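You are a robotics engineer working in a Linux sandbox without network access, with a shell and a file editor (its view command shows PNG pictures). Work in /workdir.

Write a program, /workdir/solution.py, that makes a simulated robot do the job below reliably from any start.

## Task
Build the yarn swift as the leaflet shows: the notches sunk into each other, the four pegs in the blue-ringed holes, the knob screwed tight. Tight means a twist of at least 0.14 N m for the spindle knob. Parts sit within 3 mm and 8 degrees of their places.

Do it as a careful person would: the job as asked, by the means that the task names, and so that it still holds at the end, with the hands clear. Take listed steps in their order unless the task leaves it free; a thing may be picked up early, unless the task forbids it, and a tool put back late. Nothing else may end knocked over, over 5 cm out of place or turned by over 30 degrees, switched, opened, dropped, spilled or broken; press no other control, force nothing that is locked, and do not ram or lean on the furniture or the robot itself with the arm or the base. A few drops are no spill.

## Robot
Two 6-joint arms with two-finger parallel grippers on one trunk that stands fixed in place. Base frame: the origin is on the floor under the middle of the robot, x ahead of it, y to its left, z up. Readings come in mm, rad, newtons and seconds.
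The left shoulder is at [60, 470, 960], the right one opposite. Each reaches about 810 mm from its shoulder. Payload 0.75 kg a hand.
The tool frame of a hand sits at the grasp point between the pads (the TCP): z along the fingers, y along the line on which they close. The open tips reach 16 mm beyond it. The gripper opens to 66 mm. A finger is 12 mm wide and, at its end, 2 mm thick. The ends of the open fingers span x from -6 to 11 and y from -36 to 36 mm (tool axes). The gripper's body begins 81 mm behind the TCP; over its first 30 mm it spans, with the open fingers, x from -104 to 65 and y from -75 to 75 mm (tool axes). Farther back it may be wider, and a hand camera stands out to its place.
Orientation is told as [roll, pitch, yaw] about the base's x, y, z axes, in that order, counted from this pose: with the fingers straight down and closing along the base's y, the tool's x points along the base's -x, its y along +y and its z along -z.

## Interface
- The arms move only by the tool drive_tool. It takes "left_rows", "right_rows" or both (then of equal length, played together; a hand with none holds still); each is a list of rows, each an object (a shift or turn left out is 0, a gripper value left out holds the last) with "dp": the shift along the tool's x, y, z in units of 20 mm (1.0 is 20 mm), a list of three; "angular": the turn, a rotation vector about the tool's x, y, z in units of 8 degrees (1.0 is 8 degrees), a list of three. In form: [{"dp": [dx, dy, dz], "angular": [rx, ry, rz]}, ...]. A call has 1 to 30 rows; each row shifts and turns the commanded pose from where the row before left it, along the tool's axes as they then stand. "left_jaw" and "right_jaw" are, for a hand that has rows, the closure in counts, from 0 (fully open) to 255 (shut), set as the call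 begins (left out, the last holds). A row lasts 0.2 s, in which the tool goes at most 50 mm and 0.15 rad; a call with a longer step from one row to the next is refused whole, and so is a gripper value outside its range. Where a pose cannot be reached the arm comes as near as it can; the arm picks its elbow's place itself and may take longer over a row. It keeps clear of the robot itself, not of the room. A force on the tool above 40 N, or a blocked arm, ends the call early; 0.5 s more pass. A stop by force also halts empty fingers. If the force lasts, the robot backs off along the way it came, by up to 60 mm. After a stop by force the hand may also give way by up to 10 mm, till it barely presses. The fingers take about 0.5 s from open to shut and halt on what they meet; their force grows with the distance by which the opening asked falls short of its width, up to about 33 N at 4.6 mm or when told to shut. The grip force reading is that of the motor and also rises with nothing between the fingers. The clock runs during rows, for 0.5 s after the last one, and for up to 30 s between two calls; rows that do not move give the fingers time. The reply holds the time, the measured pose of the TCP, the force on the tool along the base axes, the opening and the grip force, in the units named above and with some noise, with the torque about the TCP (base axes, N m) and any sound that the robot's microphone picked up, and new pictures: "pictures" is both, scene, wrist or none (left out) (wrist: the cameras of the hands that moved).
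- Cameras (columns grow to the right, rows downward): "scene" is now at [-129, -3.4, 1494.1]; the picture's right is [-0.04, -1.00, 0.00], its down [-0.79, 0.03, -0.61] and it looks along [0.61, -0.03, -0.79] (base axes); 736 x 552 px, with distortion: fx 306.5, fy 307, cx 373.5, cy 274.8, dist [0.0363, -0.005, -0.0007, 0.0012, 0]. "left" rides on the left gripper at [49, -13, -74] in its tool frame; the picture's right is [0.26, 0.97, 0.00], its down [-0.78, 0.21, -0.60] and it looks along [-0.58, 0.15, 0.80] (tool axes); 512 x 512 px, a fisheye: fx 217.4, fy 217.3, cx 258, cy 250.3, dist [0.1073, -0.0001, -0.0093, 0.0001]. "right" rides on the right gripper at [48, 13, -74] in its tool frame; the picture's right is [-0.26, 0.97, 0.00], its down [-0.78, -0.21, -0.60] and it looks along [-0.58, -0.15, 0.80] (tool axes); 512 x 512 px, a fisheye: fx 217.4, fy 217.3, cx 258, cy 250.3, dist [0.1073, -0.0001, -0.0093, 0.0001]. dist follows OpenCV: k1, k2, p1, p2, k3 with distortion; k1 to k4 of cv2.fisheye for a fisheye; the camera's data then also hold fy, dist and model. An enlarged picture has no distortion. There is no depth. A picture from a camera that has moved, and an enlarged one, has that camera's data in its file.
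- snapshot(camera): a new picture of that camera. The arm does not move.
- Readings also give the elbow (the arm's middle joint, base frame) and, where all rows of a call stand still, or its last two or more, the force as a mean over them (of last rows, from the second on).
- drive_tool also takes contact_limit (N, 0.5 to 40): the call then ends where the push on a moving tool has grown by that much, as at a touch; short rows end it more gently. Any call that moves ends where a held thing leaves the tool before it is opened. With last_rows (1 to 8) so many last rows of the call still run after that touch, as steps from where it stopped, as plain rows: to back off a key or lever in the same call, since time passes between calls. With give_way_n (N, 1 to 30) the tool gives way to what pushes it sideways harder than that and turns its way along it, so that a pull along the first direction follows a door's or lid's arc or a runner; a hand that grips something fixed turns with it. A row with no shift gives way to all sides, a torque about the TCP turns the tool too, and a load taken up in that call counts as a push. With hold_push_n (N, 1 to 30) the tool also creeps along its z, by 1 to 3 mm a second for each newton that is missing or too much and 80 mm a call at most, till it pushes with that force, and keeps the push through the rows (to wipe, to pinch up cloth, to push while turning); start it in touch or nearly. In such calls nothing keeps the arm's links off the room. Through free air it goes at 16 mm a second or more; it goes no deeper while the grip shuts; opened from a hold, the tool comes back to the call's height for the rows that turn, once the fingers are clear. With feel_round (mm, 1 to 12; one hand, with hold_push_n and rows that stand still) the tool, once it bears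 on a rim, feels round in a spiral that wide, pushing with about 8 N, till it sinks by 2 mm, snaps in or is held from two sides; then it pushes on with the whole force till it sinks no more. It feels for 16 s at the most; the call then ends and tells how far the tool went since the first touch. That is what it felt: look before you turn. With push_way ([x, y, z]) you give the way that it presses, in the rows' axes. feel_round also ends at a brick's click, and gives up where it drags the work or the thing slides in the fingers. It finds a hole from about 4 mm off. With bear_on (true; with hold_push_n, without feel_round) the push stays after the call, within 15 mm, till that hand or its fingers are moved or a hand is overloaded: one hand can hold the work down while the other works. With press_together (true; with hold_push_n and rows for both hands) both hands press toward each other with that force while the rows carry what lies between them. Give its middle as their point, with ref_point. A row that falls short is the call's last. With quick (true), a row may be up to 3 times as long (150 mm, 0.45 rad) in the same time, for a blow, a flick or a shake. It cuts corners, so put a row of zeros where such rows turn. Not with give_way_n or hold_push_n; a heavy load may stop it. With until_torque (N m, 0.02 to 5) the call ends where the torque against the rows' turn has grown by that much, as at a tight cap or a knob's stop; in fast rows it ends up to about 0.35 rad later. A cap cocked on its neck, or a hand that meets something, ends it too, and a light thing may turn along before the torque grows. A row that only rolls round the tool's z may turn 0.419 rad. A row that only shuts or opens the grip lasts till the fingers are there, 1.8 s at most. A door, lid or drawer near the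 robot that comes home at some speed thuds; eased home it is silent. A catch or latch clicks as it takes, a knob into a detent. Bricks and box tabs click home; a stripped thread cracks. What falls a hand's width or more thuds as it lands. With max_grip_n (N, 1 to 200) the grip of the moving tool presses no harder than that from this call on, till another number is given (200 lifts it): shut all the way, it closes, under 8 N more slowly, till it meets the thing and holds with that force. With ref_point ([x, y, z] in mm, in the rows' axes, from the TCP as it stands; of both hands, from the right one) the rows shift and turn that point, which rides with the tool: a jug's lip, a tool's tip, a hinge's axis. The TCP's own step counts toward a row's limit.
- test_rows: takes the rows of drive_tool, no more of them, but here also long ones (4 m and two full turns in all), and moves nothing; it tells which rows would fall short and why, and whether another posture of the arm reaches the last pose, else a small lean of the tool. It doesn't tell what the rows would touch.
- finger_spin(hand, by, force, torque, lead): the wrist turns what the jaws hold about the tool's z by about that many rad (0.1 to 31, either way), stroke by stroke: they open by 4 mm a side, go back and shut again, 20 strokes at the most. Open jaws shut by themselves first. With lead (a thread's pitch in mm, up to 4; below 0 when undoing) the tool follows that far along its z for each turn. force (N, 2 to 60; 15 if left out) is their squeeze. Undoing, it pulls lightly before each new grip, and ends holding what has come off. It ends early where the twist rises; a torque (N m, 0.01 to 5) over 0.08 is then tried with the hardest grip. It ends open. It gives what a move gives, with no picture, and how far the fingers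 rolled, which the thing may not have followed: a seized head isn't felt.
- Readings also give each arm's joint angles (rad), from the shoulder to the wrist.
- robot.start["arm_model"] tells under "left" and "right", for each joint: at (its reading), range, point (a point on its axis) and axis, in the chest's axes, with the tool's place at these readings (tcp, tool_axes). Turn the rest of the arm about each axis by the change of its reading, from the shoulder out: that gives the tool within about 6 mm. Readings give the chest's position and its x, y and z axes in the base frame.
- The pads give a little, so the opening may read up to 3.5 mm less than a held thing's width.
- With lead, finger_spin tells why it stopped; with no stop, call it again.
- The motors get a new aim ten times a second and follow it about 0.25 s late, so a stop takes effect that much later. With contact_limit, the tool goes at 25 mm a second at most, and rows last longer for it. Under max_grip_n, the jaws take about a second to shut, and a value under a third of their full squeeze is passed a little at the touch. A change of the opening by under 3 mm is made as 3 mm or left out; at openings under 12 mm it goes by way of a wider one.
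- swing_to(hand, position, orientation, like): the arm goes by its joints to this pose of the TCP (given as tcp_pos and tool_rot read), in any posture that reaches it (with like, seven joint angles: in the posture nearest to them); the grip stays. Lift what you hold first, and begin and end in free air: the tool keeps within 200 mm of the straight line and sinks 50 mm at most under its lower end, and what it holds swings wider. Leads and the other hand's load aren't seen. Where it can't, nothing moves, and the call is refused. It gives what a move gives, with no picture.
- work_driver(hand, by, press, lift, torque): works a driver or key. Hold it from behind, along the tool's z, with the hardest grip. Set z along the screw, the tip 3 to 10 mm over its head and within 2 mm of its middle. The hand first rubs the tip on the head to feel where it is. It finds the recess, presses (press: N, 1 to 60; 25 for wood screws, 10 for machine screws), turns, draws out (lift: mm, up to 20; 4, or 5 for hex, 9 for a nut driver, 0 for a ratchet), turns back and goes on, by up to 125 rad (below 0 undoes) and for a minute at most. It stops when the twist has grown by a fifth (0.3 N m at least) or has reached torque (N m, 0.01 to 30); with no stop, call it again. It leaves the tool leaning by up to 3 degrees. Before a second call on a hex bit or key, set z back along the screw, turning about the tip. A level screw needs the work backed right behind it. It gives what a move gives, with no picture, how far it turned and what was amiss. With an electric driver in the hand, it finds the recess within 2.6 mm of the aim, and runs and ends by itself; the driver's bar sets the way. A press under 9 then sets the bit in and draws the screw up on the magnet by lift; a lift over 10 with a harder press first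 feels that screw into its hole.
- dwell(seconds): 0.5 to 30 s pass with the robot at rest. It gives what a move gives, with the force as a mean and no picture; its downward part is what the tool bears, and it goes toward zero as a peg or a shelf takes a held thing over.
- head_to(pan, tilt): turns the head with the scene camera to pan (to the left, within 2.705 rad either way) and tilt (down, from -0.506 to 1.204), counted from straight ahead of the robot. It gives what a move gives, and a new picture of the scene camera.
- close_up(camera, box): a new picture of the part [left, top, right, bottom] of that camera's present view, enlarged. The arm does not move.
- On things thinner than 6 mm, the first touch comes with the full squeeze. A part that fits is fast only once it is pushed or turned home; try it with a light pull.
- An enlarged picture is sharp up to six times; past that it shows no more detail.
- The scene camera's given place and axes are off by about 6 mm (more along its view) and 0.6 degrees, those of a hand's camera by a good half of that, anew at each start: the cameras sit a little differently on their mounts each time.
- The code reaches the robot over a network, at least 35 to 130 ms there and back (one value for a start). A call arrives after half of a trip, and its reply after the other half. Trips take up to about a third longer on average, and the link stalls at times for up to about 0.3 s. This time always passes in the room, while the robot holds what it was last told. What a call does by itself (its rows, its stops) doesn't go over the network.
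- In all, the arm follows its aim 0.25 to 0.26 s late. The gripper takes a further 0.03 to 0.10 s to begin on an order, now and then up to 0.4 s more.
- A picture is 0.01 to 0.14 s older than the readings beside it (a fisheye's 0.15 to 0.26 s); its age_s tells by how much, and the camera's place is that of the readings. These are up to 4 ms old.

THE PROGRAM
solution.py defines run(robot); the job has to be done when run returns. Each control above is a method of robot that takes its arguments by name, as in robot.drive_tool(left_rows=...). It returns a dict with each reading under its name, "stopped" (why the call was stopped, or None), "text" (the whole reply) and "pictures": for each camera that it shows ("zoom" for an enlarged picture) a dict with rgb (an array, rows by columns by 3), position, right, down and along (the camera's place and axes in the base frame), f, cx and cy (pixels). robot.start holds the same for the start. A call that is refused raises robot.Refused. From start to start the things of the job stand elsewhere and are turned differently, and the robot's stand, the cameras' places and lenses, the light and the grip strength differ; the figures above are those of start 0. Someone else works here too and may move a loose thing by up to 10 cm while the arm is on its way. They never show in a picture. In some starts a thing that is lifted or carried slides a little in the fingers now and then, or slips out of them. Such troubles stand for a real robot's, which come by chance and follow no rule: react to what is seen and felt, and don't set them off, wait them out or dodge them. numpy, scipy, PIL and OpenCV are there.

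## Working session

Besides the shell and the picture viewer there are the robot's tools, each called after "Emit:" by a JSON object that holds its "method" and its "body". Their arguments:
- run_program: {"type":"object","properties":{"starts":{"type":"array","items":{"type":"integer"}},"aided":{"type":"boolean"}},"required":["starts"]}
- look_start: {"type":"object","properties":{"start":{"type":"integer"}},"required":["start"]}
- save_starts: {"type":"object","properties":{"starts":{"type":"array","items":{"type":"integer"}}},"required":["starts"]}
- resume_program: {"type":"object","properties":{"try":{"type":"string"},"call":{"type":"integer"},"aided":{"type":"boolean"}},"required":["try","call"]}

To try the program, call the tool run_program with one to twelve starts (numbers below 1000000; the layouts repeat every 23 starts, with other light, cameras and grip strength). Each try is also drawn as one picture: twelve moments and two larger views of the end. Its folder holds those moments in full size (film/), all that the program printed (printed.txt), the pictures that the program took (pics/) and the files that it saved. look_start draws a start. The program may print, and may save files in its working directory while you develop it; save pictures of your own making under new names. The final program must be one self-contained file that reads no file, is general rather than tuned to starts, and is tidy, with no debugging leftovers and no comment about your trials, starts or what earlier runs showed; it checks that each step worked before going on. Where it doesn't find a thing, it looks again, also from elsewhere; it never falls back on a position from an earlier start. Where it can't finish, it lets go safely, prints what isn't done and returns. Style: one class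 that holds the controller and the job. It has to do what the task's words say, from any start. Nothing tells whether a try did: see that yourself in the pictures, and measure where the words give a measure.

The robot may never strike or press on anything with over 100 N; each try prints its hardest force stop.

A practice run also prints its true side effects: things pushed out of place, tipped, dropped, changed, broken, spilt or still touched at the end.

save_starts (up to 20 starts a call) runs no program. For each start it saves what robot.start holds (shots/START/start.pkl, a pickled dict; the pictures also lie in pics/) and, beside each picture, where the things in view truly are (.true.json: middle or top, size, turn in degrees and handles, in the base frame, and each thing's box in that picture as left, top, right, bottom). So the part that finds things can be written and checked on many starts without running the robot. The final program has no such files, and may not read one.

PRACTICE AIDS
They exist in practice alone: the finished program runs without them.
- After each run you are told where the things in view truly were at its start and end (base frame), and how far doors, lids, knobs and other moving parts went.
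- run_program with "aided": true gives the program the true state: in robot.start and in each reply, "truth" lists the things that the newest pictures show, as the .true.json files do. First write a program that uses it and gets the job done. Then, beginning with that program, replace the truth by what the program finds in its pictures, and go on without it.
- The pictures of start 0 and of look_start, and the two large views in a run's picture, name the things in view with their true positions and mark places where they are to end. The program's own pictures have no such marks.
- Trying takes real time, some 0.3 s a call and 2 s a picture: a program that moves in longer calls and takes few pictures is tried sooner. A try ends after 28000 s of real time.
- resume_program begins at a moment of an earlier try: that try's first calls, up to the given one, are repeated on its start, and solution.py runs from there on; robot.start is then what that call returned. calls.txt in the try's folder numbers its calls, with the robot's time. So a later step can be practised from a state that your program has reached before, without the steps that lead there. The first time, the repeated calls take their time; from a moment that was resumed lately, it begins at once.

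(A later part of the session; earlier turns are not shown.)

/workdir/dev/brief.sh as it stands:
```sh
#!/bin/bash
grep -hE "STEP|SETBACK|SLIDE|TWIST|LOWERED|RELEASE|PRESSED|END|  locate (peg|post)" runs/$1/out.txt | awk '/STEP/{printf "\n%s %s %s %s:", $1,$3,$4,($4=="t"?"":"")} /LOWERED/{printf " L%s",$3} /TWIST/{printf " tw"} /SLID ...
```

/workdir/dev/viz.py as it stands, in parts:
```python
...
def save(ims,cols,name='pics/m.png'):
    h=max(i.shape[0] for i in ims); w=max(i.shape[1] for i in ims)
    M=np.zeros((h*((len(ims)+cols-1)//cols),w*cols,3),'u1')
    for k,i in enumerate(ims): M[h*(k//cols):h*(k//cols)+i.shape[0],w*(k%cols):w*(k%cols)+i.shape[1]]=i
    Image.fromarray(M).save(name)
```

Emit:
{"method": "run_program", "body": {"starts": [162,163,164,165,167,168,169,170,171,172,173,174]}}

```text
start 162: the program ran to its end; ended at 741 s after 412 calls; force stops 0; side effects: none; picture: runs/064_start162/film.png
truly, at the start (base frame, mm): long swift foot middle [437.0, -93.0, 785.0], turned -14.0 degrees; short swift foot middle [452.0, 125.0, 750.0], turned -19.0 degrees; tall spacer middle [605.0, -222.0, 755.0], turned -146.0 degrees; lower swift arm middle [490.0, 446.0, 749.0], turned 125.0 degrees; upper swift arm middle [506.0, 270.0, 749.0], turned 1.0 degrees; nylon washer middle [367.0, -406.0, 745.0], turned 141.0 degrees; skein peg middle [601.0, -315.0, 802.0], turned -96.0 degrees; skein peg middle [597.0, -358.0, 802.0], turned -96.0 degrees; skein peg middle [593.0, -401.0, 802.0], turned -96.0 degrees; skein peg middle [588.0, -444.0, 802.0], turned -96.0 degrees; yarn guide post middle [584.0, -486.0, 810.0], turned -96.0 degrees; spindle knob middle [451.0, -378.0, 751.0], turned 118.0 degrees
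truly, at the end (base frame, mm): long swift foot middle [359.0, -70.0, 785.0], turned -96.0 degrees; short swift foot middle [363.0, -30.0, 750.0], turned 175.0 degrees; tall spacer middle [363.0, -30.0, 775.0], turned -166.0 degrees; lower swift arm middle [363.0, -30.0, 799.0], turned -50.0 degrees; upper swift arm middle [363.0, -29.0, 799.0], turned 40.0 degrees; nylon washer middle [363.0, -30.0, 813.0], turned -160.0 degrees; skein peg middle [433.0, -114.0, 847.0], turned -51.0 degrees; skein peg middle [292.0, 54.0, 847.0], turned 38.0 degrees; skein peg middle [446.0, 45.0, 849.0], turned 20.0 degrees; skein peg middle [278.0, -100.0, 847.0], turned -51.0 degrees; yarn guide post middle [345.0, -211.0, 806.0], turned 85.0 degrees; spindle knob middle [363.0, -30.0, 830.0], turned -53.0 degrees
The swift is built.

start 163: the program ran to its end; ended at 899 s after 458 calls; force stops 0; side effects: none; picture: runs/064_start163/film.png
truly, at the start (base frame, mm): long swift foot middle [491.0, -63.0, 785.0], turned 71.0 degrees; short swift foot middle [443.0, 202.0, 750.0], turned -2.0 degrees; tall spacer middle [314.0, -446.0, 755.0], turned -122.0 degrees; lower swift arm middle [482.0, 313.0, 749.0], turned -12.0 degrees; upper swift arm middle [499.0, 464.0, 749.0], turned -1.0 degrees; nylon washer middle [370.0, -101.0, 745.0], turned 27.0 degrees; skein peg middle [498.0, -355.0, 802.0], turned -105.0 degrees; skein peg middle [487.0, -397.0, 802.0], turned -105.0 degrees; skein peg middle [476.0, -438.0, 802.0], turned -105.0 degrees; skein peg middle [465.0, -480.0, 802.0], turned -105.0 degrees; yarn guide post middle [454.0, -521.0, 810.0], turned -105.0 degrees; spindle knob middle [599.0, -351.0, 751.0], turned -156.0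 degrees; peg block middle [476.0, -438.0, 752.0], turned -105.0 degrees
truly, at the end (base frame, mm): long swift foot middle [381.0, -50.0, 785.0], turned -74.0 degrees; short swift foot middle [370.0, -11.0, 750.0], turned -164.0 degrees; lower swift arm middle [371.0, -11.0, 799.0], turned 151.0 degrees; upper swift arm middle [371.0, -12.0, 799.0], turned 61.0 degrees; nylon washer middle [370.0, -11.0, 813.0], turned 9.0 degrees; skein peg middle [466.0, -65.0, 847.0], turned 55.0 degrees; skein peg middle [273.0, 41.0, 847.0], turned -28.0 degrees; skein peg middle [425.0, 84.0, 847.0], turned 59.0 degrees; skein peg middle [318.0, -109.0, 847.0], turned -26.0 degrees; yarn guide post middle [422.0, -186.0, 806.0], turned -74.0 degrees; spindle knob middle [370.0, -11.0, 830.0], turned -177.0 degrees; peg block middle [478.0, -438.0, 752.0], turned -105.0 degrees
knob: the knob is not where it was
The swift is built.

start 164: the program ran to its end; ended at 817 s after 417 calls; force stops 0; side effects: none; picture: runs/064_start164/film.png
truly, at the start (base frame, mm): long swift foot middle [378.0, 71.0, 785.0], turned -109.0 degrees; short swift foot middle [414.0, 293.0, 750.0], turned -1.0 degrees; tall spacer middle [381.0, -306.0, 755.0], turned -40.0 degrees; lower swift arm middle [461.0, 376.0, 749.0], turned 169.0 degrees; upper swift arm middle [512.0, 553.0, 749.0], turned -178.0 degrees; nylon washer middle [618.0, 38.0, 745.0], turned -12.0 degrees; skein peg middle [485.0, -154.0, 802.0], turned -96.0 degrees; skein peg middle [481.0, -197.0, 802.0], turned -96.0 degrees; skein peg middle [476.0, -239.0, 802.0], turned -96.0 degrees; skein peg middle [471.0, -282.0, 802.0], turned -96.0 degrees; yarn guide post middle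 [466.0, -325.0, 810.0], turned -96.0 degrees; spindle knob middle [345.0, -371.0, 751.0], turned -32.0 degrees; peg block middle [476.0, -239.0, 752.0], turned -96.0 degrees; swift leaflet middle [773.0, -19.0, 873.0], turned -88.0 degrees
truly, at the end (base frame, mm): long swift foot middle [357.0, -18.0, 785.0], turned -95.0 degrees; short swift foot middle [360.0, 21.0, 750.0], turned 175.0 degrees; lower swift arm middle [360.0, 21.0, 799.0], turned 133.0 degrees; upper swift arm middle [360.0, 21.0, 799.0], turned 42.0 degrees; nylon washer middle [361.0, 21.0, 813.0], turned 26.0 degrees; skein peg middle [286.0, 102.0, 847.0], turned 31.0 degrees; skein peg middle [435.0, -61.0, 847.0], turned -59.0 degrees; skein peg middle [279.0, -52.0, 847.0], turned 130.0 degrees; skein peg middle [443.0, 94.0, 847.0], turned 41.0 degrees; yarn guide post middle [344.0, -160.0, 806.0], turned 85.0 degrees; spindle knob middle [360.0, 22.0, 830.0], turned 83.0 degrees
long foot: the long foot has slipped out of the fingers
The swift is built.

start 165: the program ran to its end; ended at 841 s after 432 calls; force stops 0; side effects: none; picture: runs/064_start165/film.png
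truly, at the start (base frame, mm): long swift foot middle [459.0, 68.0, 785.0], turned -99.0 degrees; short swift foot middle [555.0, -6.0, 750.0], turned -91.0 degrees; tall spacer middle [339.0, -359.0, 755.0], turned -54.0 degrees; lower swift arm middle [492.0, 419.0, 749.0], turned 173.0 degrees; upper swift arm middle [519.0, 289.0, 749.0], turned -2.0 degrees; nylon washer middle [528.0, -353.0, 745.0], turned 16.0 degrees; skein peg middle [625.0, -260.0, 802.0], turned -82.0 degrees; skein peg middle [631.0, -303.0, 802.0], turned -82.0 degrees; skein peg middle [637.0, -345.0, 802.0], turned -82.0 degrees; skein peg middle [643.0, -388.0, 802.0], turned -82.0 degrees; yarn guide post middle [649.0, -431.0, 810.0], turned -82.0 degrees; spindle knob middle [351.0, -213.0, 751.0], turned 109.0 degrees
truly, at the end (base frame, mm): long swift foot middle [385.0, -38.0, 785.0], turned -126.0 degrees; short swift foot middle [409.0, -6.0, 750.0], turned 144.0 degrees; lower swift arm middle [409.0, -6.0, 799.0], turned -81.0 degrees; upper swift arm middle [409.0, -7.0, 799.0], turned -171.0 degrees; nylon washer middle [409.0, -6.0, 813.0], turned 72.0 degrees; skein peg middle [425.0, -116.0, 847.0], turned -83.0 degrees; skein peg middle [390.0, 101.0, 847.0], turned 12.0 degrees; skein peg middle [517.0, 9.0, 847.0], turned 8.0 degrees; skein peg middle [300.0, -24.0, 847.0], turned -81.0 degrees; yarn guide post middle [302.0, -152.0, 806.0], turned 53.0 degrees; spindle knob middle [409.0, -6.0, 830.0], turned 169.0 degrees
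spacer: the spacer is not where it was
The swift is built.

start 167: the program ran to its end; ended at 783 s after 412 calls; force stops 0; side effects: none; picture: runs/064_start167/film.png
truly, at the start (base frame, mm): long swift foot middle [429.0, -74.0, 785.0], turned -18.0 degrees; short swift foot middle [498.0, 34.0, 750.0], turned -3.0 degrees; tall spacer middle [291.0, -255.0, 755.0], turned 177.0 degrees; lower swift arm middle [548.0, 329.0, 749.0], turned -17.0 degrees; upper swift arm middle [431.0, 169.0, 749.0], turned -7.0 degrees; nylon washer middle [654.0, -590.0, 745.0], turned 134.0 degrees; skein peg middle [565.0, -302.0, 802.0], turned -109.0 degrees; skein peg middle [551.0, -343.0, 802.0], turned -109.0 degrees; skein peg middle [537.0, -384.0, 802.0], turned -109.0 degrees; skein peg middle [523.0, -424.0, 802.0], turned -109.0 degrees; yarn guide post middle [509.0, -465.0, 810.0], turned -109.0 degrees; spindle knob middle [346.0, -252.0, 751.0], turned -50.0 degrees; peg block middle [537.0, -384.0, 752.0], turned -109.0 degrees
truly, at the end (base frame, mm): long swift foot middle [413.0, -38.0, 785.0], turned -24.0 degrees; short swift foot middle [376.0, -22.0, 750.0], turned -114.0 degrees; lower swift arm middle [377.0, -22.0, 799.0], turned -159.0 degrees; upper swift arm middle [377.0, -22.0, 799.0], turned -69.0 degrees; nylon washer middle [377.0, -22.0, 813.0], turned -84.0 degrees; skein peg middle [479.0, 17.0, 847.0], turned 5.0 degrees; skein peg middle [274.0, -60.0, 847.0], turned -83.0 degrees; skein peg middle [338.0, 81.0, 848.0], turned 32.0 degrees; skein peg middle [417.0, -123.0, 847.0], turned -67.0 degrees; yarn guide post middle [543.0, -95.0, 806.0], turned 156.0 degrees; spindle knob middle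 [377.0, -22.0, 830.0], turned 84.0 degrees
The swift is built.

start 168: the program ran to its end; ended at 983 s after 490 calls; force stops 0; side effects: none; picture: runs/064_start168/film.png
truly, at the start (base frame, mm): long swift foot middle [509.0, 69.0, 785.0], turned 79.0 degrees; short swift foot middle [347.0, 84.0, 750.0], turned -95.0 degrees; tall spacer middle [530.0, -566.0, 755.0], turned 23.0 degrees; lower swift arm middle [481.0, 336.0, 749.0], turned -5.0 degrees; upper swift arm middle [442.0, 268.0, 749.0], turned 1.0 degrees; nylon washer middle [529.0, -128.0, 745.0], turned -24.0 degrees; skein peg middle [543.0, -288.0, 802.0], turned -77.0 degrees; skein peg middle [553.0, -330.0, 802.0], turned -77.0 degrees; skein peg middle [562.0, -372.0, 802.0], turned -77.0 degrees; skein peg middle [572.0, -414.0, 802.0], turned -77.0 degrees; yarn guide post middle [582.0, -456.0, 810.0], turned -77.0 degrees; spindle knob middle [595.0, -160.0, 751.0], turned 138.0 degrees; peg block middle [562.0, -372.0, 752.0], turned -77.0 degrees
truly, at the end (base frame, mm): long swift foot middle [404.0, -17.0, 785.0], turned -19.0 degrees; short swift foot middle [366.0, -4.0, 750.0], turned 72.0 degrees; lower swift arm middle [366.0, -4.0, 799.0], turned -154.0 degrees; upper swift arm middle [366.0, -5.0, 799.0], turned -64.0 degrees; nylon washer middle [366.0, -5.0, 813.0], turned -13.0 degrees; skein peg middle [465.0, 46.0, 847.0], turned 41.0 degrees; skein peg middle [267.0, -53.0, 847.0], turned -65.0 degrees; skein peg middle [413.0, -103.0, 847.0], turned -66.0 degrees; skein peg middle [316.0, 94.0, 847.0], turned 28.0 degrees; yarn guide post middle [538.0, -64.0, 806.0], turned -19.0 degrees; spindle knob middle [366.0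, -4.0, 830.0], turned -25.0 degrees
short foot: the short foot has slipped out of the fingers
The swift is built.

start 169: the program ran to its end; ended at 991 s after 481 calls; force stops 0; side effects: none; picture: runs/064_start169/film.png
truly, at the start (base frame, mm): long swift foot middle [504.0, 73.0, 785.0], turned 26.0 degrees; short swift foot middle [543.0, 242.0, 750.0], turned 22.0 degrees; tall spacer middle [591.0, -383.0, 755.0], turned 108.0 degrees; lower swift arm middle [514.0, 497.0, 749.0], turned 173.0 degrees; upper swift arm middle [440.0, 392.0, 749.0], turned -13.0 degrees; nylon washer middle [450.0, -110.0, 745.0], turned 139.0 degrees; skein peg middle [469.0, -172.0, 802.0], turned -80.0 degrees; skein peg middle [477.0, -214.0, 802.0], turned -80.0 degrees; skein peg middle [485.0, -257.0, 802.0], turned -80.0 degrees; skein peg middle [493.0, -299.0, 802.0], turned -80.0 degrees; yarn guide post middle [500.0, -341.0, 810.0], turned -80.0 degrees; spindle knob middle [542.0, -100.0, 751.0], turned 134.0 degrees; peg block middle [485.0, -257.0, 752.0], turned -80.0 degrees
truly, at the end (base frame, mm): long swift foot middle [348.0, -36.0, 785.0], turned -96.0 degrees; short swift foot middle [352.0, 4.0, 750.0], turned -6.0 degrees; lower swift arm middle [352.0, 4.0, 799.0], turned 127.0 degrees; upper swift arm middle [352.0, 4.0, 799.0], turned 36.0 degrees; nylon washer middle [352.0, 4.0, 813.0], turned -167.0 degrees; skein peg middle [286.0, 91.0, 847.0], turned 38.0 degrees; skein peg middle [419.0, -83.0, 847.0], turned -51.0 degrees; skein peg middle [264.0, -62.0, 847.0], turned 128.0 degrees; skein peg middle [441.0, 71.0, 847.0], turned 105.0 degrees; yarn guide post middle [334.0, -177.0, 806.0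], turned 83.0 degrees; spindle knob middle [352.0, 4.0, 830.0], turned -52.0 degrees
The swift is built.

start 170: the program ran to its end; ended at 829 s after 419 calls; force stops 0; side effects: none; picture: runs/064_start170/film.png
truly, at the start (base frame, mm): long swift foot middle [409.0, -12.0, 785.0], turned -62.0 degrees; short swift foot middle [379.0, 274.0, 750.0], turned 172.0 degrees; tall spacer middle [365.0, -207.0, 755.0], turned 158.0 degrees; lower swift arm middle [324.0, 443.0, 749.0], turned 9.0 degrees; upper swift arm middle [377.0, 343.0, 749.0], turned 0.0 degrees; nylon washer middle [189.0, 25.0, 745.0], turned -109.0 degrees; skein peg middle [503.0, -207.0, 802.0], turned -68.0 degrees; skein peg middle [519.0, -247.0, 802.0], turned -68.0 degrees; skein peg middle [535.0, -287.0, 802.0], turned -68.0 degrees; skein peg middle [551.0, -327.0, 802.0], turned -68.0 degrees; yarn guide post middle [567.0, -367.0, 810.0], turned -68.0 degrees; spindle knob middle [313.0, -379.0, 751.0], turned -77.0 degrees; peg block middle [535.0, -287.0, 752.0], turned -68.0 degrees; swift leaflet middle [719.0, -38.0, 873.0], turned -89.0 degrees
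truly, at the end (base frame, mm): long swift foot middle [350.0, -28.0, 785.0], turned -110.0 degrees; short swift foot middle [363.0, 9.0, 750.0], turned -20.0 degrees; tall spacer middle [363.0, 10.0, 775.0], turned 49.0 degrees; lower swift arm middle [363.0, 10.0, 799.0], turned -65.0 degrees; upper swift arm middle [363.0, 10.0, 799.0], turned -156.0 degrees; nylon washer middle [363.0, 10.0, 813.0], turned -69.0 degrees; skein peg middle [410.0, -88.0, 847.0], turned -63.0 degrees; skein peg middle [316.0, 109.0, 847.0], turned 28.0 degrees; skein peg middle [264.0, -34.0, 847.0], turned 112.0 degrees; skein peg middle [465.0, 56.0, 847.0], turned 25.0 degrees; yarn guide post middle [301.0, -161.0, 806.0], turned 70.0 degrees; spindle knob middle [364.0, 10.0, 830.0], turned -37.0 degrees
spacer: the spacer is not where it was
The swift is built.

start 171: the program ran to its end; ended at 930 s after 509 calls; force stops 0; side effects: none; picture: runs/064_start171/film.png
truly, at the start (base frame, mm): long swift foot middle [497.0, -104.0, 785.0], turned -92.0 degrees; short swift foot middle [378.0, -71.0, 750.0], turned -83.0 degrees; tall spacer middle [574.0, -135.0, 755.0], turned -155.0 degrees; lower swift arm middle [417.0, 396.0, 749.0], turned 24.0 degrees; upper swift arm middle [448.0, 208.0, 749.0], turned -2.0 degrees; nylon washer middle [525.0, -410.0, 745.0], turned -145.0 degrees; skein peg middle [601.0, -286.0, 802.0], turned -90.0 degrees; skein peg middle [601.0, -329.0, 802.0], turned -90.0 degrees; skein peg middle [601.0, -372.0, 802.0], turned -90.0 degrees; skein peg middle [600.0, -415.0, 802.0], turned -90.0 degrees; yarn guide post middle [600.0, -458.0, 810.0], turned -90.0 degrees; spindle knob middle [324.0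, -295.0, 751.0], turned -129.0 degrees
truly, at the end (base frame, mm): long swift foot middle [407.0, -92.0, 785.0], turned -70.0 degrees; short swift foot middle [393.0, -54.0, 750.0], turned 20.0 degrees; lower swift arm middle [394.0, -54.0, 799.0], turned 153.0 degrees; upper swift arm middle [394.0, -54.0, 799.0], turned 64.0 degrees; nylon washer middle [394.0, -54.0, 813.0], turned -125.0 degrees; skein peg middle [296.0, -5.0, 847.0], turned 65.0 degrees; skein peg middle [493.0, -104.0, 847.0], turned -26.0 degrees; skein peg middle [346.0, -153.0, 847.0], turned 66.0 degrees; skein peg middle [444.0, 46.0, 847.0], turned 63.0 degrees; yarn guide post middle [457.0, -225.0, 806.0], turned 110.0 degrees; spindle knob middle [393.0, -54.0, 830.0], turned -73.0 degrees
lower arm: the lower arm has slipped out of the fingers
upper arm: the upper arm has slipped out of the fingers
The swift is built.

start 172: the program ran to its end; ended at 809 s after 419 calls; force stops 0; side effects: none; picture: runs/064_start172/film.png
truly, at the start (base frame, mm): long swift foot middle [429.0, -93.0, 785.0], turned 180.0 degrees; short swift foot middle [483.0, 113.0, 750.0], turned 21.0 degrees; tall spacer middle [384.0, -203.0, 755.0], turned -95.0 degrees; lower swift arm middle [534.0, 469.0, 749.0], turned -25.0 degrees; upper swift arm middle [484.0, 306.0, 749.0], turned -170.0 degrees; nylon washer middle [282.0, 11.0, 745.0], turned -170.0 degrees; skein peg middle [577.0, -174.0, 802.0], turned -121.0 degrees; skein peg middle [555.0, -211.0, 802.0], turned -121.0 degrees; skein peg middle [533.0, -248.0, 802.0], turned -121.0 degrees; skein peg middle [510.0, -284.0, 802.0], turned -121.0 degrees; yarn guide post middle [488.0, -321.0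, 810.0], turned -121.0 degrees; spindle knob middle [374.0, -431.0, 751.0], turned 52.0 degrees; peg block middle [533.0, -248.0, 752.0], turned -121.0 degrees; swift leaflet middle [764.0, -107.0, 873.0], turned -90.0 degrees
truly, at the end (base frame, mm): long swift foot middle [408.0, -36.0, 785.0], turned -18.0 degrees; short swift foot middle [370.0, -24.0, 750.0], turned -107.0 degrees; tall spacer middle [370.0, -23.0, 775.0], turned 53.0 degrees; lower swift arm middle [370.0, -24.0, 799.0], turned -151.0 degrees; upper swift arm middle [370.0, -24.0, 799.0], turned 120.0 degrees; nylon washer middle [370.0, -24.0, 813.0], turned -125.0 degrees; skein peg middle [466.0, 29.0, 847.0], turned -60.0 degrees; skein peg middle [273.0, -76.0, 847.0], turned -63.0 degrees; skein peg middle [423.0, -119.0, 847.0], turned -75.0 degrees; skein peg middle [316.0, 71.0, 847.0], turned 47.0 degrees; yarn guide post middle [543.0, -81.0, 806.0], turned -18.0 degrees; spindle knob middle [370.0, -24.0, 830.0], turned 124.0 degrees
The swift is built.

start 173: the program ran to its end; ended at 813 s after 437 calls; force stops 0; side effects: none; picture: runs/064_start173/film.png
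truly, at the start (base frame, mm): long swift foot middle [529.0, -95.0, 785.0], turned 148.0 degrees; short swift foot middle [395.0, 106.0, 750.0], turned 153.0 degrees; tall spacer middle [336.0, -11.0, 755.0], turned -30.0 degrees; lower swift arm middle [471.0, 373.0, 749.0], turned -180.0 degrees; upper swift arm middle [439.0, 319.0, 749.0], turned 2.0 degrees; nylon washer middle [343.0, -221.0, 745.0], turned 112.0 degrees; skein peg middle [636.0, -284.0, 802.0], turned -126.0 degrees; skein peg middle [611.0, -319.0, 802.0], turned -126.0 degrees; skein peg middle [586.0, -354.0, 802.0], turned -126.0 degrees; skein peg middle [561.0, -389.0, 802.0], turned -126.0 degrees; yarn guide post middle [536.0, -424.0, 810.0], turned -126.0 degrees; spindle knob middle [318.0, -485.0, 751.0], turned 23.0 degrees; peg block middle [586.0, -354.0, 752.0], turned -126.0 degrees
truly, at the end (base frame, mm): long swift foot middle [364.0, -65.0, 785.0], turned -81.0 degrees; short swift foot middle [358.0, -26.0, 750.0], turned 9.0 degrees; tall spacer middle [358.0, -25.0, 775.0], turned -111.0 degrees; lower swift arm middle [358.0, -26.0, 799.0], turned -35.0 degrees; upper swift arm middle [358.0, -26.0, 799.0], turned 57.0 degrees; nylon washer middle [358.0, -25.0, 813.0], turned -158.0 degrees; skein peg middle [297.0, -118.0, 847.0], turned -37.0 degrees; skein peg middle [417.0, 65.0, 847.0], turned -35.0 degrees; skein peg middle [267.0, 37.0, 847.0], turned -124.0 degrees; skein peg middle [448.0, -90.0, 847.0], turned 50.0 degrees; yarn guide post middle [387.0, -205.0, 806.0], turned -81.0 degrees; spindle knob middle [358.0, -25.0, 830.0], turned 92.0 degrees
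upper arm: the upper arm is not where it was
The swift is built.

start 174: the program ran to its end; ended at 906 s after 455 calls; force stops 0; side effects: none; picture: runs/064_start174/film.png
truly, at the start (base frame, mm): long swift foot middle [505.0, -80.0, 785.0], turned 59.0 degrees; short swift foot middle [401.0, 133.0, 750.0], turned 165.0 degrees; tall spacer middle [311.0, -195.0, 755.0], turned 73.0 degrees; lower swift arm middle [449.0, 360.0, 749.0], turned -14.0 degrees; upper swift arm middle [506.0, 213.0, 749.0], turned 1.0 degrees; nylon washer middle [536.0, -278.0, 745.0], turned -101.0 degrees; skein peg middle [574.0, -374.0, 802.0], turned -125.0 degrees; skein peg middle [549.0, -409.0, 802.0], turned -125.0 degrees; skein peg middle [524.0, -445.0, 802.0], turned -125.0 degrees; skein peg middle [499.0, -480.0, 802.0], turned -125.0 degrees; yarn guide post middle [474.0, -515.0, 810.0], turned -125.0 degrees; spindle knob middle [299.0, -311.0, 751.0], turned 61.0 degrees; peg block middle [524.0, -445.0, 752.0], turned -125.0 degrees
truly, at the end (base frame, mm): long swift foot middle [367.0, -54.0, 785.0], turned -82.0 degrees; short swift foot middle [361.0, -15.0, 750.0], turned 8.0 degrees; lower swift arm middle [362.0, -14.0, 799.0], turned 146.0 degrees; upper swift arm middle [362.0, -15.0, 799.0], turned -124.0 degrees; nylon washer middle [362.0, -15.0, 813.0], turned -78.0 degrees; skein peg middle [452.0, -78.0, 847.0], turned -35.0 degrees; skein peg middle [272.0, 47.0, 847.0], turned 55.0 degrees; skein peg middle [301.0, -105.0, 847.0], turned 144.0 degrees; skein peg middle [425.0, 77.0, 847.0], turned 54.0 degrees; yarn guide post middle [387.0, -194.0, 806.0], turned -82.0 degrees; spindle knob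 middle [361.0, -14.0, 830.0], turned -165.0 degrees
lower arm: the lower arm has slipped out of the fingers
lower arm: the lower arm has slipped out of the fingers
The swift is built.
```

```bash
cd /workdir && dev/brief.sh 064_start162; awk '/STEP peg 3/,/STEP peg 4/' runs/064_start162/out.txt | cut -c1-220 | tail -32
```

```text
[0] overview t :
[28] long foot :
[49] short foot : L14 R(-0.4 1.9 16.8) P0.8
[86] spacer t : L11 R(-1.8 0.8 2.0)
[112] lower arm : L10 R(0.6 -0.1 2.5)
[139] upper arm : L23 R(0.0 -1.7 15.0) P0.1
[178] washer t : L10 R(0.2 2.5 -0.3)
[202] knob t : L9
[290] peg 1 : L10 tw R(0.2 -0.0 -1.7)
[315] peg 2 : L9 tw R(0.5 -0.0 -3.5)
[337] peg 3 : tw L11 tw R(1.3 -0.0 -2.4)
[361] peg 4 : L10 tw R(0.3 0.0 -3.8)
[383] post t : L8 R(-0.0 0.1 0.7)
[406] final check :
[412] END [] t 740.6 cpu 48 arms 45.6
[337] STEP peg 3 t 607.4
[337] TAKE peg 3 right cost 0.9 at [0 0 52] z [-0.35 -0.20 -0.91] cpu 34
[339] travel [-2.9 -0.9 1.3 0.0 -0.1 0.1] F [1 0 1] gap 38.4
[340] look right hand [0.1 -0.0 0.3 0.0 0.0 -0.0] | block 1.00 [0.2 -0.0 0.0 -0.0 -0.0 0.0] | lower arm 0.00 [0.0 0.0 0.0 0.0 0.0 0.0] 
[341]   move [-0.3 0.1 0.7 0.2 -0.0 -0.1] F [0 -0 1] gap 38.4
[342] look right hand [-0.0 0.0 -0.1 0.0 -0.0 -0.0] | block 1.00 [-0.1 0.2 -0.0 -0.0 -0.0 -0.1] | lower arm 0.00 [0.0 0.0 0.0 0.0 0.0 0.0] 
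[343]   move [0.9 0.5 0.6 -0.0 -0.4 -0.2] F [1 2 1] gap 38.4
[344]   gap  F [-2 -2 3] gap 12.6
[345]   move [0.0 0.6 -1.9 0.0 0.1 0.1] F [-1 -1 -2] gap 12.6
[346] look right hand [0.1 0.2 0.2 0.0 -0.0 0.0] | peg 3 0.94 [0.7 0.5 0.7 0.5 -0.8 -0.0] | lower arm 0.00 [0.0 0.0 0.0 0.0 0.0 0.0] 
[347] travel [-2.4 -0.4 -1.7 -0.1 0.1 0.2] F [-3 -3 -1] gap 12.6 h [2.5 0.7 34.3]
[348] look right hand [0.2 0.0 0.3 -0.0 -0.1 0.0] | long foot 0.86 [-0.1 -0.3 0.0 -0.0 -0.0 -0.0] | peg 3 0.84 [-0.2 -0.3 0.0 -0.2 -0.1 0.0] | lower arm 1.00 [0.1 0.2 0.1 -0.0 -0.1 0.2] 
[349]   move [-1.2 -0.9 -2.9 -0.3 0.2 0.2] F [-2 -3 0] gap 12.6 h [1.4 1.3 17.1]
[350] look right hand [0.0 -0.0 0.0 0.0 -0.0 0.0] | peg 3 0.83 [0.2 0.1 -0.0 0.0 0.0 -0.0] | lower arm 0.90 [0.1 0.1 0.0 -0.0 0.0 0.1] 
[351]   move [1.2 -0.5 0.0 -0.0 -0.0 0.1] F [-1 -1 -0] gap 12.6 h [-1.3 0.5 20.0]
[352]   move [-0.4 0.4 3.1 0.1 -0.2 -0.2] F [4 7 1] gap 12.6 h [0.2 -0.5 23.1]
[353]   move [-0.7 1.3 2.2 0.2 -0.2 0.3] F [0 0 1] gap 12.6 h [0.6 -1.5 22.2]
[354]   move [0.1 -1.2 -4.8 -0.6 0.1 -0.3] F [-4 -5 -0] gap 12.6 h [-0.1 1.9 11.4]
[355]   move [0.9 -0.2 0.8 -0.4 0.0 -0.6] F [0 -1 2] gap 12.6 h [-0.9 0.5 3.2]
[356]   move [1.0 1.7 7.9 0.0 -0.1 -0.0] F [0 1 1] gap 12.6 h [-1.0 -1.8 2.2]
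[356] TWIST
[357]   move [-2.8 3.5 -0.4 -0.1 0.3 0.2] F [-5 -5 0] gap 12.6 h [2.3 -5.0 -2.3]
[357] LOWERED 11 calls
[357] TWIST
[358]   move [2.1 -0.8 0.6 -0.1 -0.4 -0.2] F [-3 -5 0] gap 12.6
[358] RELEASE peg 3 [1.3 -0.0 -2.4 1.4 1.0 136.0]
[359]   gap  F [-4 -6 0] gap 25.4
[360]   move [1.1 1.1 2.5 -0.1 0.0 -0.1] F [-1 -0 -2] gap 25.4
[361] look right hand [-0.1 -0.1 -0.3 -0.0 0.1 0.0] | long foot 0.95 [-0.4 -0.3 -0.0 0.0 -0.0 -0.3] | lower arm 1.00 [-0.1 -0.1 -0.0 -0.1 -0.1 -0.4] 
[361]   locate peg 3 upper arm [0.55 51.00] [-0.1 -0.1 -21.4 2.1 0.1 -0.0] at [446 26 771]
[361] STEP peg 4 t 649.0
```

```bash
cd /workdir && ls runs/064_start162/film; python - <<'E'
from PIL import Image
a=Image.open('runs/064_start162/o361.jpg'); b=Image.open('runs/064_start162/o383.jpg')
im=Image.new('RGB',(a.width*2,a.height)); im.paste(a,(0,0)); im.paste(b,(a.width,0)); im.save('/tmp/v.png')
E
grep -n "def kit" -A62 src/a_head.py
```

```text
00_0s.png
01_29s.png
02_71s.png
03_99s.png
04_145s.png
05_182s.png
06_255s.png
07_322s.png
08_443s.png
09_551s.png
10_720s.png
11_741s.png
176:def kit():
177-    """The parts, each with its origin in the middle of its underside, on its own axis."""
178-    def arm_discs(material, middle):
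179-        discs = [('hole', 0, middle, 4.4)]
180-        for side in (1, -1):
181-            discs += [('blue', side * RING_RADIUS, 18, 10.4), (material, side * RING_RADIUS, 18, 5.6)]
182-            discs += [('hole', side * x, 18, 4.9) for x in (75, RING_RADIUS, 145)]
183-        return discs
184-
185-    def stick(material, length):
186-        return [rod(material, 2.9, 0, 2.5, 4.6), rod(material, 4.6, 2.5, 16), rod(material, 7, 16, length)]
187-
188-    spindle = [rod('unknown', 4, 10, 78), rod('unknown', 3.2, 78, SPINDLE_TOP)]
189-    parts = [
190-        frame('long foot', notched_bar('walnut', -120, 200, 36, 20, True) + spindle,
191-              [('hole', POST_RADIUS, 20, 4.9)], 20),
192-        frame('short foot', notched_bar('walnut', -120, 120, 36, 20, False), [('hole', 0, 20, 4.4)], 20),
193-        frame('spacer', [rod('walnut', 17, 1, 29), rod('walnut', 16, 0, 30)], [('hole', 0, 30, 5.3)], 29),
194-        frame('lower arm', notched_bar('beech', -160, 160, 30, 18, True), arm_discs('beech', 9), 18),
195-        frame('upper arm', notched_bar('cherry', -160, 160, 30, 18, False), arm_discs('cherry', 18), 18),
196-        frame('washer', [rod('nylon', 16, 0, 10)], [('hole', 0, 10, 4.4)]),
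197-        frame('knob', [rod('black', 15, 0, 14), rod('black', 14.3, 14, 19.5)]),
198-        frame('block', [box('block', -105, 105, -30, 30, 0, 24)], top=24),
199-        frame('post', stick('red', 101) + [rod('head', 7, 101, 106, 5), box('unknown', -9.5, 9.5, -1.5, 1.5, 106, 125)]),
200-    ]
201-    head = [rod('head', 6.3, 94, 98.8, 8.5), rod('head', 8.5, 98.8, 104), rod('head', 8.5, 104, 109, 5)]
202-    parts += [frame(f'peg {k}', stick('peg', 94) + head) for k in range(1, 5)]
203-    return {part.name: part for part in parts}
204-
205-
206-def finger(side, hand):
207-    """One finger in tool axes, with its inner face at y = 0."""
208-    def level(x0, x1, inner, outer, z):
209-        return (x0, x1, *sorted((side * inner, side * outer)), z)
210-
211-    middle = level(-12.7, 13.6, 2.9, 15.3, -14)
212-    return frame('finger', [wedge('finger', middle, level(-2.3, 8.1, 0.1, 0.4, 16.2)),
213-                            wedge('unknown', level(-36, 26, 6, 42, -81), middle),
214-                            wedge('unknown', level(5, 24, 10, 36, -81), level(5, 23, 10, 35, -38))], parent=hand)
215-
216-
217-# ---------------------------------------------------------------- rays and pictures
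218-
219-def enter_solid(solid, origin, rays):
220-    """How far along each ray the solid begins (inf on a miss)."""
221-    slope = rays @ solid.planes[:, :3].T
222-    slope[np.abs(slope) < 1e-9] = 1e-9
223-    cut = (solid.planes[:, 3] - solid.planes[:, :3] @ origin) / slope
224-    near, far = np.where(slope < 0, cut, 0).max(1), np.where(slope > 0, cut, np.inf).min(1)
225-    if solid.kind == 'rod':
226-        radius, widening = solid.radius + solid.slope * origin[2], solid.slope * rays[:, 2]
227-        a, b = (rays[:, :2] ** 2).sum(1) - widening ** 2 + 1e-12, rays[:, :2] @ origin[:2] - radius * widening
228-        square = b * b - a * (origin[:2] @ origin[:2] - radius ** 2)
229-        first, last = ((sign * np.sqrt(np.maximum(square, 0)) - b) / a for sign in (-1, 1))
230-        near = np.where(square > 0, np.where((a > 0) | (widening > 0), np.maximum(near, first), near), np.inf)
231-        far = np.where((a > 0) | (widening < 0), np.minimum(far, last), far)
232-    return np.where((near < far) & (near > 0), near, np.inf)
233-
234-
235-def trace(bodies, origin, rays):
236-    """Distance, material and body number of the first thing on each ray; -1 is the table."""
237-    depth = np.where(rays[:, 2] < -0.05, (TABLE - 0.5 - origin[2]) / np.minimum(rays[:, 2], -0.05), 1e5)
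238-    material = np.where(depth < 1e5, MATERIAL['table'], MATERIAL['unknown'])
```

View /tmp/v.png

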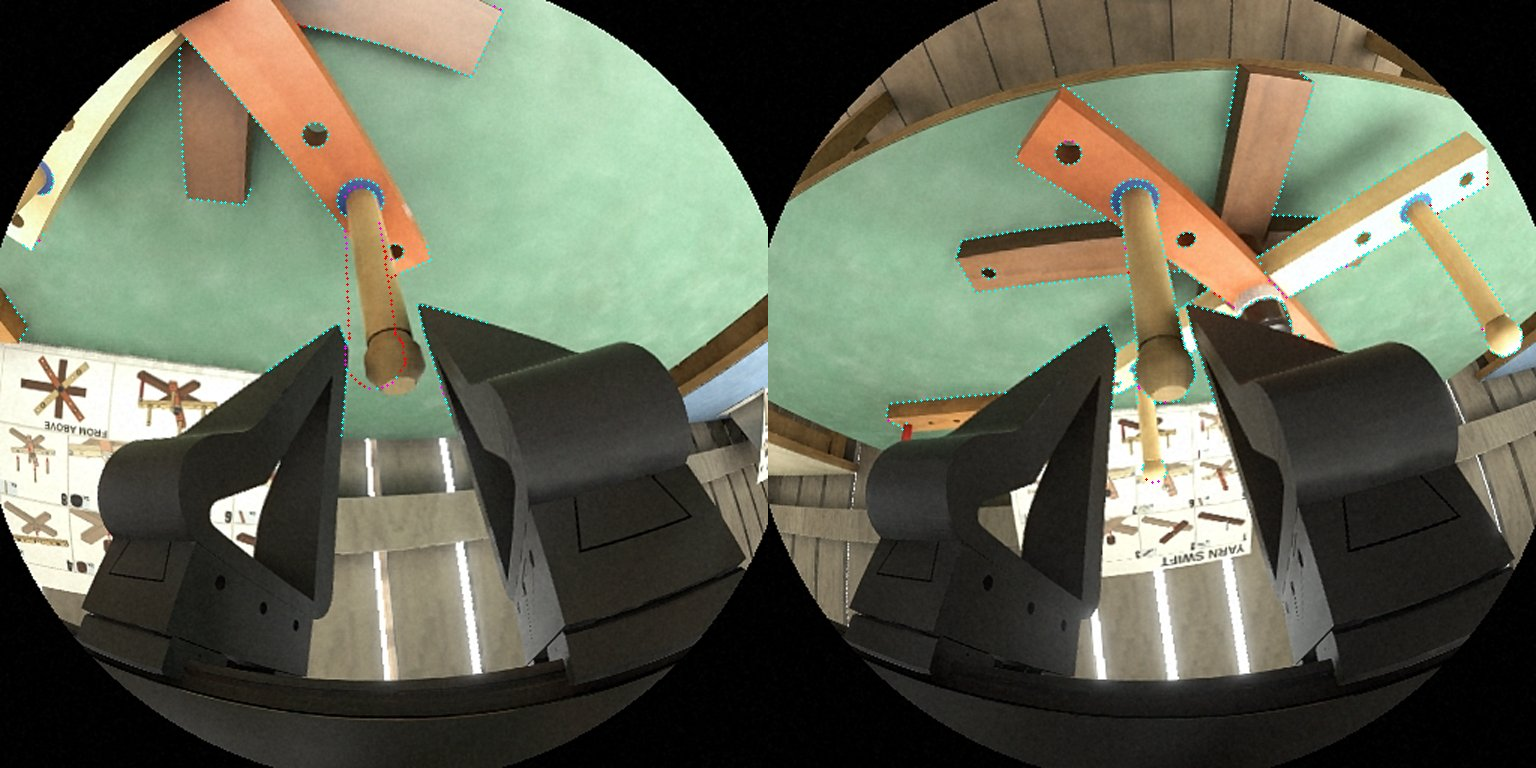

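```bash
cd /workdir && for r in runs/06[34]_*; do echo -n "${r:14} "; awk '/RELEASE (peg|post)/{f=1} f&&/locate (peg|post)/{match($0,/\[[0-9.]+ [0-9.]+\] \[[^]]*\]/); printf "%s\n    ", substr($0,RSTART,RLENGTH); f=0}' $r/out.txt | tr -d '[]' | awk 'NF{printf "| %s/%d z%s t%.1f ", $1,$2,$5,sqrt($6*$6+$7*$7)}'; echo; done; cat dev/replay.py; grep -n "^def spread" -A12 src/a_head.py;  grep -n "^def search" -A28 src/a_head.py; grep -n "^def fit" -A52 src/a_head.py
```

```text
161 | 0.91/90 z0.1 t0.4 | 0.94/81 z-0.1 t0.1 | 0.97/77 z0.1 t0.4 | 0.93/80 z-0.6 t0.5 | 0.99/69 z-0.2 t0.7 
166 | 0.98/82 z-0.3 t0.1 | 0.96/78 z0.1 t0.5 | 0.92/97 z0.0 t0.2 | 1.00/74 z-0.1 t0.1 | 1.00/67 z-0.0 t0.6 
162 | 0.97/79 z-0.0 t0.3 | 0.95/73 z-0.2 t0.0 | 0.55/51 z-21.4 t2.1 | 0.98/84 z-0.2 t0.2 | 1.00/64 z0.1 t0.4 
163 | 1.00/73 z-0.1 t0.4 | 0.94/81 z0.1 t0.7 | 0.97/89 z-0.2 t0.1 | 0.98/84 z-0.0 t1.9 | 1.00/65 z-0.6 t0.9 
164 | 1.00/68 z-0.2 t0.3 | 0.98/66 z-0.2 t0.0 | 0.93/61 z0.7 t0.9 | 0.99/86 z0.2 t0.7 | 1.00/50 z-0.3 t0.4 
165 | 0.97/80 z-0.1 t0.1 | 0.98/98 z0.2 t0.9 | 0.98/97 z0.2 t0.3 | 0.99/80 z-0.1 t0.1 | 1.00/59 z0.7 t0.1 
167 | 1.00/77 z-0.6 t0.4 | 0.93/76 z-0.2 t0.1 | 1.00/81 z0.3 t0.2 | 0.93/74 z-0.1 t0.2 | 1.00/53 z-0.6 t0.8 
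168 | 0.91/81 z-0.1 t0.4 | 0.96/82 z0.1 t0.3 | 0.99/77 z0.0 t0.4 | 1.00/78 z0.2 t0.5 | 1.00/54 z-0.3 t0.4 
169 | 1.00/77 z-0.2 t0.2 | 0.85/73 z-0.1 t0.2 | 0.70/79 z-0.2 t0.1 | 0.95/96 z-0.2 t2.7 | 1.00/64 z-0.6 t0.5 
170 | 0.83/70 z-0.5 t0.6 | 1.00/73 z-0.6 t0.4 | 1.00/68 z0.2 t0.5 | 0.99/74 z-0.6 t1.5 | 1.00/53 z-0.3 t0.6 
171 | 0.77/75 z-0.3 t0.2 | 0.94/72 z-0.2 t0.8 | 0.84/83 z-0.1 t0.1 | 0.96/74 z-1.2 t2.0 | 1.00/55 z-0.9 t1.3 
172 | 0.86/80 z0.2 t0.7 | 0.93/88 z-0.1 t0.9 | 0.99/82 z-0.5 t0.4 | 0.91/80 z-0.1 t0.1 | 1.00/60 z-0.1 t0.9 
173 | 0.95/39 z-0.4 t0.3 | 0.99/76 z-0.3 t0.1 | 0.97/90 z0.2 t1.1 | 0.69/80 z0.7 t1.1 | 1.00/59 z-0.5 t1.1 
174 | 0.99/77 z-0.1 t0.2 | 0.81/77 z-0.4 t0.4 | 0.85/73 z0.6 t0.9 | 0.97/99 z0.1 t1.4 | 1.00/62 z-0.3 t0.4 
import sys,glob,json,re,os; sys.path.insert(0,'/workdir')
import solution
from solution import *
def pics_of(run):
    calls=[int(l.split()[0]) for l in open(run+'/calls.txt') if l.rstrip().endswith('snapshot')]
    files=sorted((f for f in glob.glob(run+'/pics/*.png') if re.search('(left|right).png',f) and not os.path.basename(f).startswith('000')),key=lambda f:int(os.path.basename(f).split('_')[0]))
    assert len(calls)==len(files),(run,len(calls),len(files))
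    return dict(zip(calls,files))
def state(run,n):
    k=max(int(os.path.basename(f)[1:-4]) for f in glob.glob(run+'/c*.pkl') if int(os.path.basename(f)[1:-4])<n)
    b=SwiftBuilder.__new__(SwiftBuilder); b.__dict__.update(pickle.load(open(f'{run}/c{k}.pkl','rb')))
    for name,new in kit().items():
        old=b.parts[name]; old.__dict__.update({k:v for k,v in new.__dict__.items() if k not in('pose','parent')})
    return b
def load(b,f,gap):
    p=json.load(open(f[:-4]+'.json')); p['rgb']=np.array(Image.open(f).convert('RGB'))
    arm=b.arms['right' in f]; arm.joints=solve(arm,given_pose(p)@inverse(arm.mount)); arm.hand.pose=true_pose(arm,arm.joints); arm.gap=gap
    for blade,sign in zip(arm.fingers,(1,-1)): blade.pose=rigid((0,sign*gap/2,0))
    return arm,develop(p,arm.camera)
def takes(run):
    out=[];cur=None
    for l in open(run+'/out.txt'):
        m=re.match(r'\[(\d+)\] TAKE (peg \d|post) (\w+) .* z \[(\S+) (\S+) (\S+)\]',l)
        if m: cur=dict(n=int(m[1]),name=m[2],z=np.array([float(v) for v in m.groups()[3:]]),looks=[]); out.append(cur)
        elif 'TAKE' in l or 'LOWERED' in l: cur=None
        m=re.match(r'\[(\d+)\] look .*\| (peg \d|post) ',l)
        if m and cur: cur['looks'].append(int(m[1]))
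    return [t for t in out if len(t['looks'])>=3]
475:def spread(pose, *ranges):
476-    """Poses around this one, on a grid of (reach, step) for each of its own six coordinates."""
477-    axes = [np.arange(-round(r[0] / r[1]), round(r[0] / r[1]) + 1) * r[1] if r else [0] for r in ranges]
478-    return [pose @ rigid(change[:3], change[3:]) for change in itertools.product(*axes)]
438:def search(picture, bodies, node, poses, width=3.0):
439-    """Gives the node that pose, of those offered, under which the picture's borders match best."""
440-    edges = expected_edges(picture, bodies, 7.0)
441-    points, start = placed(edges, bodies), world(node)
442-    is_camera = carries(node, picture['camera'])
443-    follows = np.array([carries(node, body) != is_camera for body in bodies])[edges.owner]
444-    if not follows.any():
445-        return
446-    points, normal, probe = points[follows], edges.normal[follows] * width, edges.probe[follows]
447-    changes = world(node.parent) @ np.array(poses) @ inverse(start)
448-    changes = inverse(world(picture['camera'])) @ (np.linalg.inv(changes) if is_camera else changes)
449-    look = cv2.GaussianBlur(looks_of(picture['balanced']).astype(np.float32), (0, 0), width / 2)
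450-    scores = []
451-    for batch in np.array_split(changes, len(changes) * len(points) // 200000 + 1):
452-        pixels, seen = project(picture, np.einsum('kij,nj->kni', batch[:, :3, :3], points) + batch[:, None, :3, 3])
453-        rise = ((sample(look, pixels + normal) - sample(look, pixels - normal)) * probe).sum(2)
454-        scores.append((np.clip(rise, -0.6, 0.6) * seen).mean(1))
455-    node.pose = np.array(poses[np.concatenate(scores).argmax()])
456-
457-
458-def doubt_of(across, height, tilt, yaw):
459-    return np.diag(np.array([across, across, height, tilt, tilt, yaw], float) ** 2)
460-
461-
462-def is_perched(part):
463-    """Whether a loose part rests on something other than the table alone."""
464-    half = (part.high - part.low)[np.abs(part.pose[2, :3]).argmax()] / 2
465-    return carry(part.pose, (part.low + part.high) / 2)[2] - half > TABLE + 2.5
466-
397:def fit(pictures, bodies, free, reaches=(8, 4, 2), priors=None):
398-    """Moves the nodes in free, [(node, covariance in its own axes)], till the model matches the pictures.
399-
400-    Returns per body how many borders were expected and how many were found where they belong,
401-    and the covariance of the nodes' poses."""
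402-    root = block_diag(*(np.linalg.cholesky(doubt + 1e-14 * np.eye(6)) for _, doubt in free))
403-    priors = priors or [node.pose.copy() for node, _ in free]
404-    for reach in reaches:
405-        views = []
406-        for picture in pictures:
407-            edges = expected_edges(picture, bodies, narrow=reach + 6)
408-            offset, clarity = measure_edges(picture, edges, reach)
409-            views.append((picture, edges, offset, clarity > 0.2))
410-        for scale in (reach, reach / 2, max(reach / 4, 0.6), max(reach / 4, 0.6)):
411-            matrix = np.eye(len(root))
412-            vector = -np.linalg.solve(root, np.concatenate([twist_of(inverse(prior) @ node.pose)
413-                                                            for prior, (node, _) in zip(priors, free)]))
414-            counts = np.zeros((len(bodies), 2))
415-            for picture, edges, offset, clear in views:
416-                points, back = placed(edges, bodies), inverse(world(picture['camera']))
417-                shifted = points + np.vstack([np.zeros(3), 0.01 * np.eye(3)])[:, None]
418-                across = ((project(picture, carry(back, shifted))[0] - edges.pixels) * edges.normal).sum(2)
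419-                miss, gradient = offset - across[0], (across[1:] - across[0]).T / 0.01
420-                columns = []
421-                for node, _ in free:
422-                    follows = np.array([carries(node, body) for body in bodies], float) - carries(node, picture['camera'])
423-                    pose = world(node)
424-                    turned = gradient @ pose[:3, :3] * follows[edges.owner, None]
425-                    columns += [turned, np.cross(carry(inverse(pose), points), turned)]
426-                jacobian = np.hstack(columns) @ root
427-                weight = clear / (1 + (miss / scale) ** 2) ** 2 / scale ** 2 * 0.36
428-                matrix += jacobian.T @ (jacobian * weight[:, None])
429-                vector += jacobian.T @ (weight * miss)
430-                np.add.at(counts, edges.owner, np.column_stack([np.ones(len(miss)), clear & (np.abs(miss) < 1.3)]))
431-            step = root @ np.linalg.solve(matrix, vector)
432-            for (node, _), change in zip(free, step.reshape(-1, 6)):
433-                node.pose = node.pose @ rigid(change[:3], change[3:])
434-    tally = {body.name: count for body, count in zip(bodies, counts)}
435-    return tally, root @ np.linalg.solve(matrix, root.T)
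436-
437-
438-def search(picture, bodies, node, poses, width=3.0):
439-    """Gives the node that pose, of those offered, under which the picture's borders match best."""
440-    edges = expected_edges(picture, bodies, 7.0)
441-    points, start = placed(edges, bodies), world(node)
442-    is_camera = carries(node, picture['camera'])
443-    follows = np.array([carries(node, body) != is_camera for body in bodies])[edges.owner]
444-    if not follows.any():
445-        return
446-    points, normal, probe = points[follows], edges.normal[follows] * width, edges.probe[follows]
447-    changes = world(node.parent) @ np.array(poses) @ inverse(start)
448-    changes = inverse(world(picture['camera'])) @ (np.linalg.inv(changes) if is_camera else changes)
449-    look = cv2.GaussianBlur(looks_of(picture['balanced']).astype(np.float32), (0, 0), width / 2)
```

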